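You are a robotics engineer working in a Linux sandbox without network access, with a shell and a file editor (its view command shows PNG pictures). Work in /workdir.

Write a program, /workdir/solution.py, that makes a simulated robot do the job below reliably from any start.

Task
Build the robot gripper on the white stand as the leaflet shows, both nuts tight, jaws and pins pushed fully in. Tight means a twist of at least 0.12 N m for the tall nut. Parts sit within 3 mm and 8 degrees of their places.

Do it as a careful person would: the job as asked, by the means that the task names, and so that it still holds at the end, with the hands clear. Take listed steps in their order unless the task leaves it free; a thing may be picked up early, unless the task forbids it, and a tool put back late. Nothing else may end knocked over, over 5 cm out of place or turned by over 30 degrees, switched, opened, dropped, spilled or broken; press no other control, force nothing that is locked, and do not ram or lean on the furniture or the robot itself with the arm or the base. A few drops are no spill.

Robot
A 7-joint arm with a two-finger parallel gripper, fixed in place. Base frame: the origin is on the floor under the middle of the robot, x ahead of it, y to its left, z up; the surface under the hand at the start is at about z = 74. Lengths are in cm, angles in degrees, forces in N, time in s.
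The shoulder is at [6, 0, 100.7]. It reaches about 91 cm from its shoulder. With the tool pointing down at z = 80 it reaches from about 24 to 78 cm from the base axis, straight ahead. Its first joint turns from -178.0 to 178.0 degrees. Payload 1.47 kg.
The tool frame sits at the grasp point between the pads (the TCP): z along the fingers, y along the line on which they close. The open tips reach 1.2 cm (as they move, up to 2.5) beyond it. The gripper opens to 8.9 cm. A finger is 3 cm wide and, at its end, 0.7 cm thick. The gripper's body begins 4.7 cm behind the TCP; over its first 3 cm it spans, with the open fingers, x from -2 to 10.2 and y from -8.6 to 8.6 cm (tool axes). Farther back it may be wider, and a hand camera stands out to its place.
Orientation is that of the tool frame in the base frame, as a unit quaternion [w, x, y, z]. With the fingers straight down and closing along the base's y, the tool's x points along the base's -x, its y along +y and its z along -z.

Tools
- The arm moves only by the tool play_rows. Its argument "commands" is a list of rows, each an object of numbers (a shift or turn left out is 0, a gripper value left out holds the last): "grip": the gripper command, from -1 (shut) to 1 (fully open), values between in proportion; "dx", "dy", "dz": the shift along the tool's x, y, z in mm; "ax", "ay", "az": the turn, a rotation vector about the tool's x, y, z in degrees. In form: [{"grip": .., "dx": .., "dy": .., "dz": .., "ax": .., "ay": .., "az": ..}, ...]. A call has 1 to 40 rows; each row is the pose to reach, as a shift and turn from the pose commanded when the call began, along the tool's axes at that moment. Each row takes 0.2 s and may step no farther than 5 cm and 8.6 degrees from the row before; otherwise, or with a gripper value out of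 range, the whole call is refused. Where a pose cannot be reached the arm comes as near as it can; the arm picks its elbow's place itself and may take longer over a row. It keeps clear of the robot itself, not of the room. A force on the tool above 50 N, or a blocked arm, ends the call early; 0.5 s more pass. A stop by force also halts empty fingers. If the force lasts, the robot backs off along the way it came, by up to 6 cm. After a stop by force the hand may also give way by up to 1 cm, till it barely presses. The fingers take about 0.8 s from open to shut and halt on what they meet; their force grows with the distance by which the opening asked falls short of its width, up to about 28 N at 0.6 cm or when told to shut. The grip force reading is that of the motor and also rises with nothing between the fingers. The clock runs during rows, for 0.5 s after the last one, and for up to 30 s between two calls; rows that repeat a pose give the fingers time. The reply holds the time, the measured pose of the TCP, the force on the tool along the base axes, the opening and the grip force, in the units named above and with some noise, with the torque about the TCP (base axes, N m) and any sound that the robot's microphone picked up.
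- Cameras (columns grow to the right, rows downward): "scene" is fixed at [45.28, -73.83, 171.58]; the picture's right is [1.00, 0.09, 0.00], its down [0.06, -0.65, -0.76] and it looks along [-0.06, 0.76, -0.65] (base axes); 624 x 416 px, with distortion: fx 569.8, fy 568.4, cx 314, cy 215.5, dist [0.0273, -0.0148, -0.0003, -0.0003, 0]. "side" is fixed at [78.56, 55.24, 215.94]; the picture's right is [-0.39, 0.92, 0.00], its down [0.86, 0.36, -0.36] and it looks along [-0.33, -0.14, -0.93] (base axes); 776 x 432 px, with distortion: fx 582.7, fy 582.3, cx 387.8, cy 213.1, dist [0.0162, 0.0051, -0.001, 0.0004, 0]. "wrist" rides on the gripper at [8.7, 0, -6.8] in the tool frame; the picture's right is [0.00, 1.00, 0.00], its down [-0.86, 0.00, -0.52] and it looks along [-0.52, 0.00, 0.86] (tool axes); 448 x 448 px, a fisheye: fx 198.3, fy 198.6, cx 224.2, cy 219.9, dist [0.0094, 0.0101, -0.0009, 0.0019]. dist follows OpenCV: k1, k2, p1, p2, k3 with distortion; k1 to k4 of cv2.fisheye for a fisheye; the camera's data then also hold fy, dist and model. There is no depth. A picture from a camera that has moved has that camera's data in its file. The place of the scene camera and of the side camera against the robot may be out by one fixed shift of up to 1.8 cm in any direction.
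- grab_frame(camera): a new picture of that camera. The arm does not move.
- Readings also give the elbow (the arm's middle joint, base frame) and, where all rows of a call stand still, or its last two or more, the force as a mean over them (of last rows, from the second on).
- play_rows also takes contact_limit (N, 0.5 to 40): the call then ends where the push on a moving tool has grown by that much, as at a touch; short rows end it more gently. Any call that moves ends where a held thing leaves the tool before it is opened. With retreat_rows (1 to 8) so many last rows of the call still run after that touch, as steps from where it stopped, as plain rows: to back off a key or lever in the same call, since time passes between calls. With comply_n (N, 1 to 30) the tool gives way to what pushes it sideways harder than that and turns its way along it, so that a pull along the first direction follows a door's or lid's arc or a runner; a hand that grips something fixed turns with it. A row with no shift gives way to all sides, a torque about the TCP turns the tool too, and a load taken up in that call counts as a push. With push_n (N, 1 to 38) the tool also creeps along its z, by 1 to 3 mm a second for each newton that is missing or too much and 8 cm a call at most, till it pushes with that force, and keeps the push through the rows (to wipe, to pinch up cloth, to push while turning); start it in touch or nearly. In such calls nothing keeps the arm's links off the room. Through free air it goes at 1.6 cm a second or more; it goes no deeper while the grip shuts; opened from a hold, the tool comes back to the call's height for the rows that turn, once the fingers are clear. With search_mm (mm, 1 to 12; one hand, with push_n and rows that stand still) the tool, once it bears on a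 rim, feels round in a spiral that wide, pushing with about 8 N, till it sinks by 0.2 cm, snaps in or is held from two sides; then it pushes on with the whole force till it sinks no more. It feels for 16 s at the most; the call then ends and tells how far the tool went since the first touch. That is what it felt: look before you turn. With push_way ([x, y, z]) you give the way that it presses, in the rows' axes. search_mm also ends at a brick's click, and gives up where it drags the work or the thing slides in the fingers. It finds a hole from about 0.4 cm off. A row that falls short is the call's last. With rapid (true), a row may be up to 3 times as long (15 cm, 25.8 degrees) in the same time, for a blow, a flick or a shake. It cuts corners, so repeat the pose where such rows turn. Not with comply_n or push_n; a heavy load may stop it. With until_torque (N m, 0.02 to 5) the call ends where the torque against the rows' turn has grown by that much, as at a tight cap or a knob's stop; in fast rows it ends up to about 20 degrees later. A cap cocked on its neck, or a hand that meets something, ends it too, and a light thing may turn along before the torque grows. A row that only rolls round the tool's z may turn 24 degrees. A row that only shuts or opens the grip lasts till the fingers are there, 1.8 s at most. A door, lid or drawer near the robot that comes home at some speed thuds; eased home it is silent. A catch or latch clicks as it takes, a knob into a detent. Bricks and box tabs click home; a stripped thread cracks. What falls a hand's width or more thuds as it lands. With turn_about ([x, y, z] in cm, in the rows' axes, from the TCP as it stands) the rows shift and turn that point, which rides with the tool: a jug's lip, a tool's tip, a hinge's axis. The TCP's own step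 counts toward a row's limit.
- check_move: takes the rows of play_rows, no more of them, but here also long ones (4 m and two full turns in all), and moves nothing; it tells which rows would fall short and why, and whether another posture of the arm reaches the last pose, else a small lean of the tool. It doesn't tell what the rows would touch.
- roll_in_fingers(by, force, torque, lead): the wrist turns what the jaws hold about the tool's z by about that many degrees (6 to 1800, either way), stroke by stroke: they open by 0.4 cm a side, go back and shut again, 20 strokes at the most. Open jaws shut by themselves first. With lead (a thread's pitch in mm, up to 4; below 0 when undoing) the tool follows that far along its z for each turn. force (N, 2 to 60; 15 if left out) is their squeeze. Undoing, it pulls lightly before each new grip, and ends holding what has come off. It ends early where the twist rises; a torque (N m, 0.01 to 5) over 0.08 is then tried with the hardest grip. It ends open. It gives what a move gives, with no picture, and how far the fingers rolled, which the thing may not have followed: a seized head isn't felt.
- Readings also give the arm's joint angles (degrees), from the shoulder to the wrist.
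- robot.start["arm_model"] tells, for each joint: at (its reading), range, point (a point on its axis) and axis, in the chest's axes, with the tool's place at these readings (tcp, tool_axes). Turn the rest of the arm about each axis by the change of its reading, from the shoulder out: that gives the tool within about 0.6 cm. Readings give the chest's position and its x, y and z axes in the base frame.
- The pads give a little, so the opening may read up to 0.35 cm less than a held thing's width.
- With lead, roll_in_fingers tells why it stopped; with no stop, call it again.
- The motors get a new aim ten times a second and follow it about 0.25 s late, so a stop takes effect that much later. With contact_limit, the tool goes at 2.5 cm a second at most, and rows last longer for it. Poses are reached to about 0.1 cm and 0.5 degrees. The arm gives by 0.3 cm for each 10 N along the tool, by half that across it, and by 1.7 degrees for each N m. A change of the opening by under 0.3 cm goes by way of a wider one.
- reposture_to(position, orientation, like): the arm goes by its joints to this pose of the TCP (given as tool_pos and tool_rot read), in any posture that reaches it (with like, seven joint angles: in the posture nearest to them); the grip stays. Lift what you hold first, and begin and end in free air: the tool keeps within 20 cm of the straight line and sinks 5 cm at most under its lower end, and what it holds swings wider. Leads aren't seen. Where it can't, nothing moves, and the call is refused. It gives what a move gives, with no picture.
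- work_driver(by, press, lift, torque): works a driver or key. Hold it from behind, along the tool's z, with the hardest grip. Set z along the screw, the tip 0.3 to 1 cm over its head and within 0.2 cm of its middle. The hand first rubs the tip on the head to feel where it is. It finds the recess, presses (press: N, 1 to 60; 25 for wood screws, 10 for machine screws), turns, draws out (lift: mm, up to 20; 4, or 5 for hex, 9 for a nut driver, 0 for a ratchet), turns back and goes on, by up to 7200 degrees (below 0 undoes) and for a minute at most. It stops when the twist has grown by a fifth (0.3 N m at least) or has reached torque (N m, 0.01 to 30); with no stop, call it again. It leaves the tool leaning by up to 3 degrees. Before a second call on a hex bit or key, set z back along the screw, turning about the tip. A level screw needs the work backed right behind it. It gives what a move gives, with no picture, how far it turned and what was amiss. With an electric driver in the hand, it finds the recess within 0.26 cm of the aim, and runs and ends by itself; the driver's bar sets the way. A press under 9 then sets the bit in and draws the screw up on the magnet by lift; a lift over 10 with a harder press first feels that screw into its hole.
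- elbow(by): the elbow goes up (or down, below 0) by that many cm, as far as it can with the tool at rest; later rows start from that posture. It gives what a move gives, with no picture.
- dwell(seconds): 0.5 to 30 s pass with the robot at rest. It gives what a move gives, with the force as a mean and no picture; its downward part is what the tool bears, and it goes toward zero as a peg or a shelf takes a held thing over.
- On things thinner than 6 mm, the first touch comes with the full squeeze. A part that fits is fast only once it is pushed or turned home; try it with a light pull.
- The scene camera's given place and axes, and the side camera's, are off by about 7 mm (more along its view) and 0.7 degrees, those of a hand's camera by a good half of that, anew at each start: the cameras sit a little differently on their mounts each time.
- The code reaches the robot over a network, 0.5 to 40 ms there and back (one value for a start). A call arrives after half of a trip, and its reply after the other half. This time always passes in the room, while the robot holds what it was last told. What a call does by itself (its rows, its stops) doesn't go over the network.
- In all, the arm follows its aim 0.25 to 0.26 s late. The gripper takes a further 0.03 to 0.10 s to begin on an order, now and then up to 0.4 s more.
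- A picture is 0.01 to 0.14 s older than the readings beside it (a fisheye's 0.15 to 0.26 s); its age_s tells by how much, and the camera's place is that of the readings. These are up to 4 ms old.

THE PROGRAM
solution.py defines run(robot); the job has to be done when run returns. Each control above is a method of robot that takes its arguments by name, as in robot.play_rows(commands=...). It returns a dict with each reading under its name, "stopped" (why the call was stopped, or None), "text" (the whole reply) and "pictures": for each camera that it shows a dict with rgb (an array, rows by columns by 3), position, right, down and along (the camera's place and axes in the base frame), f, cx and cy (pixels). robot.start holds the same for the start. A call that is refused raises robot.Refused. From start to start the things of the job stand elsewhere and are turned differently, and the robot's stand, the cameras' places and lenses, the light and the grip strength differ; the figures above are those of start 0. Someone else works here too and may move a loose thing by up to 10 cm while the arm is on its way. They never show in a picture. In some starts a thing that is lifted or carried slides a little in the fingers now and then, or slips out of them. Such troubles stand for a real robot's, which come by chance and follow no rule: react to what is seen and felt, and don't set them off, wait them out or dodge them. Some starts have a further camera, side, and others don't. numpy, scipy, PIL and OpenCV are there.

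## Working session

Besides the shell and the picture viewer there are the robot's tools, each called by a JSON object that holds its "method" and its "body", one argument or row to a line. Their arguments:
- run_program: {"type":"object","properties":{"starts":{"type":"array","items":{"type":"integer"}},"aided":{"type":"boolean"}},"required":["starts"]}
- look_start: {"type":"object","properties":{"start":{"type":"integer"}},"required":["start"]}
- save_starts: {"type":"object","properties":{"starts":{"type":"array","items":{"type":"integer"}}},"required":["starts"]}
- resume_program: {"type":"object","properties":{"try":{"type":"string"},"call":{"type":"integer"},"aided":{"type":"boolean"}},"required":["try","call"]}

Start 0 reads:
clock: 0.0
tool_pos: [40.64, 34.63, 104.49]
tool_rot: [0.0, 0.0, 1.0, 0.0]
ft_force: [-0.1, -0.1, 0.4]
torque: [-0.01, -0.01, -0.01]
finger_gap: 8.9
grip_force: 0.0
joint angles: [43.4, 2.0, 1.6, 101.7, -0.1, 76.2, -135.0]
elbow: [10.48, 4.4, 129.84]
chest position: [-0.01, 0.01, 100.7]
chest axes: [[1.0, 0.0, 0.0], [0.0, 1.0, 0.0], [0.0, 0.0, 1.0]]
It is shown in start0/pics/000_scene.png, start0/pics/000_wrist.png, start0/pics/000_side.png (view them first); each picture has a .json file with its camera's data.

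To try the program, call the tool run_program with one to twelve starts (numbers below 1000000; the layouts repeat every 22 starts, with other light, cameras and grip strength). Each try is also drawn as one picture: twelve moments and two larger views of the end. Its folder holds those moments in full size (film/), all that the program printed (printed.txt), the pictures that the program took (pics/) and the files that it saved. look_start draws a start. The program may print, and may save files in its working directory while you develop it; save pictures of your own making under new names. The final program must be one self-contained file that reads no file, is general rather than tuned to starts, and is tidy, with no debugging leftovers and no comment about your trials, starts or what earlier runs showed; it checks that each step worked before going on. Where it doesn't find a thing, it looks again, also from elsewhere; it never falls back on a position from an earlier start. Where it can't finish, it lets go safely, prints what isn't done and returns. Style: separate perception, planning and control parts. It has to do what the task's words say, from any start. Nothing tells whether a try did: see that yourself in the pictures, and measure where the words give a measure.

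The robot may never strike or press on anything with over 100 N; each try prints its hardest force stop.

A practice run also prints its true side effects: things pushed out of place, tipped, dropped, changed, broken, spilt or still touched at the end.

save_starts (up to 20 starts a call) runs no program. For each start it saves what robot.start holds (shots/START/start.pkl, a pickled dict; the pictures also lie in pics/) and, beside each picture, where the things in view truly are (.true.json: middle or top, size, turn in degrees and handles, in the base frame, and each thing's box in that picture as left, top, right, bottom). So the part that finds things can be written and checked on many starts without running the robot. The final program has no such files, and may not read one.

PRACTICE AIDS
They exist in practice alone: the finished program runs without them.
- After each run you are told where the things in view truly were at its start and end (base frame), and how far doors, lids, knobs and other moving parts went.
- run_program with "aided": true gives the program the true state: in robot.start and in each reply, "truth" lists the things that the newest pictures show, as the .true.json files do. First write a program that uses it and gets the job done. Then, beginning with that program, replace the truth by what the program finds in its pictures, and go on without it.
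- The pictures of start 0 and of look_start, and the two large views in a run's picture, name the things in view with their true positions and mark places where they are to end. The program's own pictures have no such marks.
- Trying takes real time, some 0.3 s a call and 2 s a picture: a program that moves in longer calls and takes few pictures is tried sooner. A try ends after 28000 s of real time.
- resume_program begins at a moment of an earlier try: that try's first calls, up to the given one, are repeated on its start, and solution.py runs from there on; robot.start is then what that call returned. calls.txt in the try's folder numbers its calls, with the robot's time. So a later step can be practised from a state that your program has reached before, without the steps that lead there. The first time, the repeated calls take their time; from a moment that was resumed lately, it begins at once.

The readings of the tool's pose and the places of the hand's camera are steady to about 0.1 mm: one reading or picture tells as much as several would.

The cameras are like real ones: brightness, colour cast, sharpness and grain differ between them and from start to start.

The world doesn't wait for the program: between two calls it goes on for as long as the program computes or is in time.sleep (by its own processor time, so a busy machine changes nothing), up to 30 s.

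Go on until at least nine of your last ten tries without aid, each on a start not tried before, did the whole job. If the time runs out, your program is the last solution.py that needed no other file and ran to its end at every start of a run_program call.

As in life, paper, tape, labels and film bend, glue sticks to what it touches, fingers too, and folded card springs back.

```bash
cd /workdir; ls -laR . | head -50; cat start0/pics/*.json; nproc; free -g; python3 --version
```

```text
.:
total 16
drwxr-xr-x  4 agent agent 4096 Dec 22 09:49 .
drwxr-xr-x 22 root  root  4096 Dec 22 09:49 ..
drwxr-xr-x  2 agent agent 4096 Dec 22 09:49 pics
drwxr-xr-x  3 agent agent 4096 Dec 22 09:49 start0

./pics:
total 8
drwxr-xr-x 2 agent agent 4096 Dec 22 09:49 .
drwxr-xr-x 4 agent agent 4096 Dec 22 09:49 ..

./start0:
total 12
drwxr-xr-x 3 agent agent 4096 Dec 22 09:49 .
drwxr-xr-x 4 agent agent 4096 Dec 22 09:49 ..
drwxr-xr-x 2 agent agent 4096 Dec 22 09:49 pics

./start0/pics:
total 1044
drwxr-xr-x 2 agent agent   4096 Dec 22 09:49 .
drwxr-xr-x 3 agent agent   4096 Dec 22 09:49 ..
-rw-r--r-- 1 agent agent    275 Jan  1  1970 000_scene.json
-rw-r--r-- 1 agent agent 356024 Jan  1  1970 000_scene.png
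-rw-r--r-- 1 agent agent    272 Jan  1  1970 000_side.json
-rw-r--r-- 1 agent agent 418036 Jan  1  1970 000_side.png
-rw-r--r-- 1 agent agent    270 Jan  1  1970 000_wrist.json
-rw-r--r-- 1 agent agent 268884 Jan  1  1970 000_wrist.png
{"position": [45.28, -73.83, 171.58], "right": [0.9964, 0.0851, 0.0], "down": [0.0555, -0.6499, -0.758], "along": [-0.0645, 0.7553, -0.6522], "f": 569.8, "cx": 314.0, "cy": 215.5, "fy": 568.4, "dist": [0.0273, -0.0148, -0.0003, -0.0003, 0], "model": "radial", "age_s": 0.049}{"position": [78.56, 55.24, 215.94], "right": [-0.3892, 0.9212, 0.0], "down": [0.8597, 0.3632, -0.3593], "along": [-0.331, -0.1398, -0.9332], "f": 582.7, "cx": 387.8, "cy": 213.1, "fy": 582.3, "dist": [0.0162, 0.0051, -0.001, 0.0004, 0], "model": "radial", "age_s": 0.021}{"position": [31.9, 34.57, 111.32], "right": [-0.0006, 1.0, -0.0012], "down": [0.8555, 0.0012, 0.5178], "along": [0.5178, -0.0007, -0.8555], "f": 198.3, "cx": 224.2, "cy": 219.9, "fy": 198.6, "dist": [0.0094, 0.0101, -0.0009, 0.0019], "model": "fisheye", "age_s": 0.229}2
               total        used        free      shared  buff/cache   available
Mem:               3           0           3           0           0           3
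Swap:              0           0           0
Python 3.13.15
```

View /workdir/start0/pics/000_scene.png

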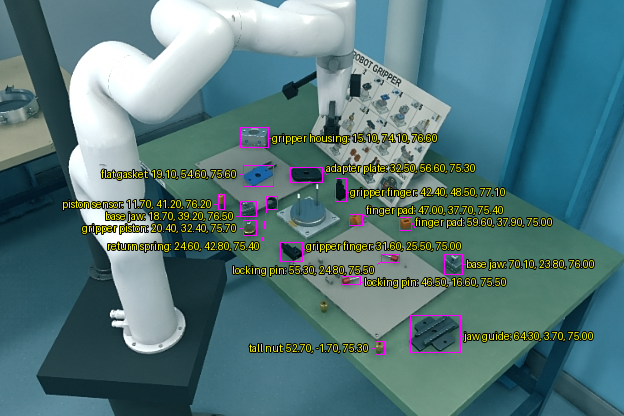

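View /workdir/start0/pics/000_wrist.png

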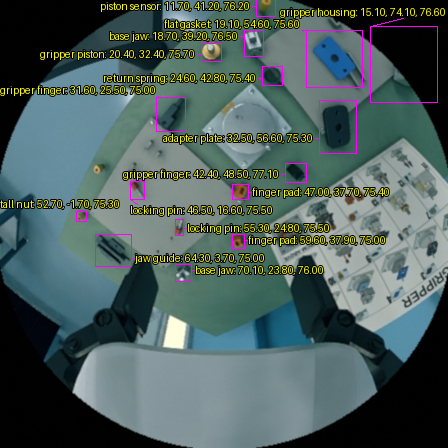

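View /workdir/start0/pics/000_side.png

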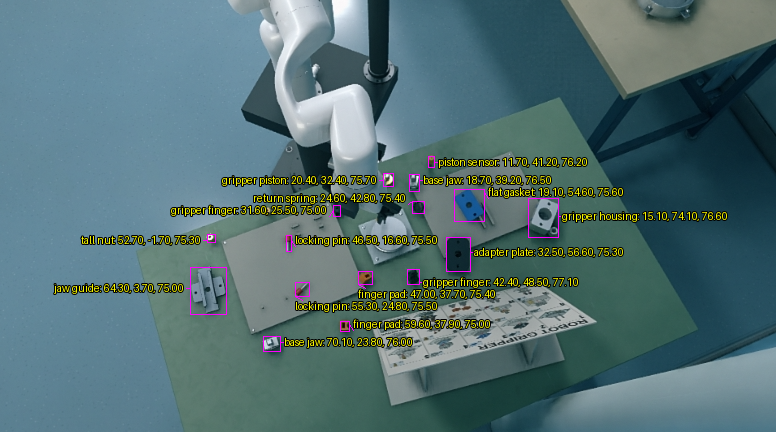

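{"method": "save_starts", "body": {
  "starts": [0,1,2,3,4,5,6,7,8,9,10,11,12,13,14,15,16,17,18,19]
}}

```text
shots/0: start.pkl, pics/000_scene.true.json, pics/000_wrist.true.json, pics/000_side.true.json
shots/1: start.pkl, pics/000_scene.true.json, pics/000_wrist.true.json, pics/000_side.true.json
shots/2: start.pkl, pics/000_scene.true.json, pics/000_wrist.true.json, pics/000_side.true.json
shots/3: start.pkl, pics/000_scene.true.json, pics/000_wrist.true.json, pics/000_side.true.json
shots/4: start.pkl, pics/000_scene.true.json, pics/000_wrist.true.json, pics/000_side.true.json
shots/5: start.pkl, pics/000_scene.true.json, pics/000_wrist.true.json, pics/000_side.true.json
shots/6: start.pkl, pics/000_scene.true.json, pics/000_wrist.true.json, pics/000_side.true.json
shots/7: start.pkl, pics/000_scene.true.json, pics/000_wrist.true.json, pics/000_side.true.json
shots/8: start.pkl, pics/000_scene.true.json, pics/000_wrist.true.json, pics/000_side.true.json
shots/9: start.pkl, pics/000_scene.true.json, pics/000_wrist.true.json, pics/000_side.true.json
shots/10: start.pkl, pics/000_scene.true.json, pics/000_wrist.true.json, pics/000_side.true.json
shots/11: start.pkl, pics/000_scene.true.json, pics/000_wrist.true.json, pics/000_side.true.json
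shots/12: start.pkl, pics/000_scene.true.json, pics/000_wrist.true.json, pics/000_side.true.json
shots/13: start.pkl, pics/000_scene.true.json, pics/000_wrist.true.json, pics/000_side.true.json
shots/14: start.pkl, pics/000_scene.true.json, pics/000_wrist.true.json, pics/000_side.true.json
shots/15: start.pkl, pics/000_scene.true.json, pics/000_wrist.true.json, pics/000_side.true.json
shots/16: start.pkl, pics/000_scene.true.json, pics/000_wrist.true.json, pics/000_side.true.json
shots/17: start.pkl, pics/000_scene.true.json, pics/000_wrist.true.json, pics/000_side.true.json
shots/18: start.pkl, pics/000_scene.true.json, pics/000_wrist.true.json, pics/000_side.true.json
shots/19: start.pkl, pics/000_scene.true.json, pics/000_wrist.true.json, pics/000_side.true.json
```

```bash
cd /workdir; ls -R shots/0; cat shots/0/pics/*scene.true.json; python3 -c "
import pickle
d=pickle.load(open('shots/0/start.pkl','rb'))
for k,v in d.items():
    if k!='pictures': print(k,v)
for k,v in d['pictures'].items(): print(k,{a:b for a,b in v.items() if a!='rgb'})
"; pip list 2>/dev/null; which gcc g++ cc
```

```text
shots/0:
pics
start.pkl

shots/0/pics:
000_scene.json
000_scene.png
000_scene.true.json
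000_side.json
000_side.png
000_side.true.json
000_wrist.json
000_wrist.png
000_wrist.true.json
{"time_s": 0.0, "things": [{"name": "adapter plate", "centre": [32.5, 56.6, 75.3], "size": [5.6, 8.4, 1.1], "yaw": 112.0, "tilt": 9, "foot_top_z": [73.9, 76.6], "box": [290, 167, 322, 182]}, {"name": "flat gasket", "centre": [19.1, 54.6, 75.6], "size": [4.8, 7.8, 0.2], "yaw": -39.0, "tilt": 14, "foot_top_z": [74.8, 76.4], "box": [243, 165, 273, 186]}, {"name": "gripper housing", "centre": [15.1, 74.1, 76.6], "size": [6.9, 7.8, 3.6], "yaw": 88.0, "tilt": 0, "foot_top_z": [74.8, 78.4], "box": [240, 127, 268, 147]}, {"name": "return spring", "centre": [24.6, 42.8, 75.4], "size": [3.0, 3.0, 1.6], "yaw": -150.0, "tilt": 27, "foot_top_z": [73.8, 76.9], "box": [266, 196, 277, 209]}, {"name": "gripper piston", "centre": [20.4, 32.4, 75.7], "size": [3.2, 3.2, 3.4], "yaw": 149.0, "tilt": 0, "foot_top_z": [74.0, 77.4], "box": [243, 220, 256, 235]}, {"name": "piston sensor", "centre": [11.7, 41.2, 76.2], "size": [1.5, 1.5, 4.4], "yaw": 0.0, "tilt": 0, "foot_top_z": [74.0, 78.4], "box": [218, 194, 224, 209]}, {"name": "jaw guide", "centre": [64.3, 3.7, 75.0], "size": [11.2, 7.8, 1.9], "yaw": -140.0, "tilt": 0, "foot_top_z": [74.0, 75.9], "box": [410, 315, 460, 352]}, {"name": "base jaw", "centre": [70.1, 23.8, 76.0], "size": [3.4, 2.2, 4.0], "yaw": -48.0, "tilt": 0, "foot_top_z": [74.0, 78.0], "box": [444, 254, 462, 274]}, {"name": "gripper finger", "centre": [42.4, 48.5, 77.1], "size": [2.2, 2.1, 6.3], "yaw": 48.0, "tilt": 0, "foot_top_z": [74.0, 80.3], "box": [335, 178, 346, 201]}, {"name": "locking pin", "centre": [46.5, 16.6, 75.5], "size": [1.4, 4.1, 1.4], "yaw": -64.0, "tilt": 0, "foot_top_z": [74.8, 76.2], "box": [341, 276, 360, 284]}, {"name": "finger pad", "centre": [47.0, 37.7, 75.4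], "size": [2.0, 2.2, 2.0], "yaw": 59.0, "tilt": 35, "foot_top_z": [74.0, 76.9], "box": [349, 214, 362, 225]}, {"name": "base jaw", "centre": [18.7, 39.2, 76.5], "size": [3.4, 2.2, 4.0], "yaw": -167.0, "tilt": 20, "foot_top_z": [74.0, 79.1], "box": [240, 201, 256, 216]}, {"name": "gripper finger", "centre": [31.6, 25.5, 75.0], "size": [2.2, 2.1, 6.3], "yaw": 46.0, "tilt": 90, "foot_top_z": [74.0, 76.1], "box": [280, 242, 302, 261]}, {"name": "locking pin", "centre": [55.3, 24.8, 75.5], "size": [1.4, 4.1, 1.4], "yaw": 69.0, "tilt": 0, "foot_top_z": [74.8, 76.2], "box": [381, 254, 399, 262]}, {"name": "finger pad", "centre": [59.6, 37.9, 75.0], "size": [2.0, 2.2, 2.0], "yaw": -66.0, "tilt": 0, "foot_top_z": [74.0, 76.0], "box": [399, 217, 411, 230]}, {"name": "tall nut", "centre": [52.7, -1.7, 75.3], "size": [1.6, 1.6, 2.6], "yaw": 3.0, "tilt": 0, "foot_top_z": [74.0, 76.6], "box": [375, 341, 384, 354]}]}stopped None
text clock: 0.0
tool_pos: [40.64, 34.63, 104.49]
tool_rot: [0.0, 0.0, 1.0, 0.0]
ft_force: [-0.1, -0.1, 0.4]
torque: [-0.01, -0.01, -0.01]
finger_gap: 8.9
grip_force: 0.0
joint angles: [43.4, 2.0, 1.6, 101.7, -0.1, 76.2, -135.0]
elbow: [10.48, 4.4, 129.84]
chest position: [-0.01, 0.01, 100.7]
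chest axes: [[1.0, 0.0, 0.0], [0.0, 1.0, 0.0], [0.0, 0.0, 1.0]]
clock 0.0
tool_pos [40.64, 34.63, 104.49]
tool_rot [0.0, 0.0, 1.0, 0.0]
ft_force [-0.1, -0.1, 0.4]
torque [-0.01, -0.01, -0.01]
finger_gap 8.9
grip_force 0.0
joint angles [43.4, 2.0, 1.6, 101.7, -0.1, 76.2, -135.0]
elbow [10.48, 4.4, 129.84]
chest position [-0.01, 0.01, 100.7]
chest axes [[1.0, 0.0, 0.0], [0.0, 1.0, 0.0], [0.0, 0.0, 1.0]]
arm_model {'at': [43.45, 2.02, 1.59, 101.74, -0.06, 76.24, -134.95], 'range': [[-175.0, 175.0], [-116.0, 118.0], [-175.0, 175.0], [-3.0, 181.0], [-175.0, 175.0], [-95.0, 178.0], [-175.0, 175.0]], 'point': [[6.0, 0.0, 0.0], [6.0, 0.0, 0.0], [6.75, 0.71, 29.28], [10.46, 4.42, 29.1], [35.27, 29.27, 28.48], [35.27, 29.27, 28.48], [40.64, 34.64, 18.77]], 'axis': [[0.0, 0.0, 1.0], [-0.6877, 0.726, 0.0], [0.0256, 0.0242, 0.9994], [-0.7076, 0.7067, 0.001], [0.6862, 0.6874, -0.2379], [-0.7077, 0.7065, 0.0], [0.0, -0.0001, -1.0]], 'slides': [False, False, False, False, False, False, False], 'tcp': [40.64, 34.64, 3.8], 'tool_axes': [[-1.0, 0.0, 0.0], [0.0, 1.0, -0.0001], [0.0, -0.0001, -1.0]]}
scene {'position': array([ 45.28, -73.83, 171.58]), 'right': array([0.9964, 0.0851, 0.    ]), 'down': array([ 0.0555, -0.6499, -0.758 ]), 'along': array([-0.0645,  0.7553, -0.6522]), 'f': 569.8, 'cx': 314.0, 'cy': 215.5, 'fy': 568.4, 'dist': array([ 0.0273, -0.0148, -0.0003, -0.0003,  0.    ]), 'model': 'radial', 'age_s': 0.049}
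wrist {'position': array([ 31.9 ,  34.57, 111.32]), 'right': array([-6.0e-04,  1.0e+00, -1.2e-03]), 'down': array([0.8555, 0.0012, 0.5178]), 'along': array([ 5.178e-01, -7.000e-04, -8.555e-01]), 'f': 198.3, 'cx': 224.2, 'cy': 219.9, 'fy': 198.6, 'dist': array([ 0.0094,  0.0101, -0.0009,  0.0019]), 'model': 'fisheye', 'age_s': 0.229}
side {'position': array([ 78.56,  55.24, 215.94]), 'right': array([-0.3892,  0.9212,  0.    ]), 'down': array([ 0.8597,  0.3632, -0.3593]), 'along': array([-0.331 , -0.1398, -0.9332]), 'f': 582.7, 'cx': 387.8, 'cy': 213.1, 'fy': 582.3, 'dist': array([ 0.0162,  0.0051, -0.001 ,  0.0004,  0.    ]), 'model': 'radial', 'age_s': 0.021}which: no gcc in (/usr/local/sbin:/usr/local/bin:/usr/sbin:/usr/bin:/sbin:/bin)
which: no g++ in (/usr/local/sbin:/usr/local/bin:/usr/sbin:/usr/bin:/sbin:/bin)
which: no cc in (/usr/local/sbin:/usr/local/bin:/usr/sbin:/usr/bin:/sbin:/bin)
```

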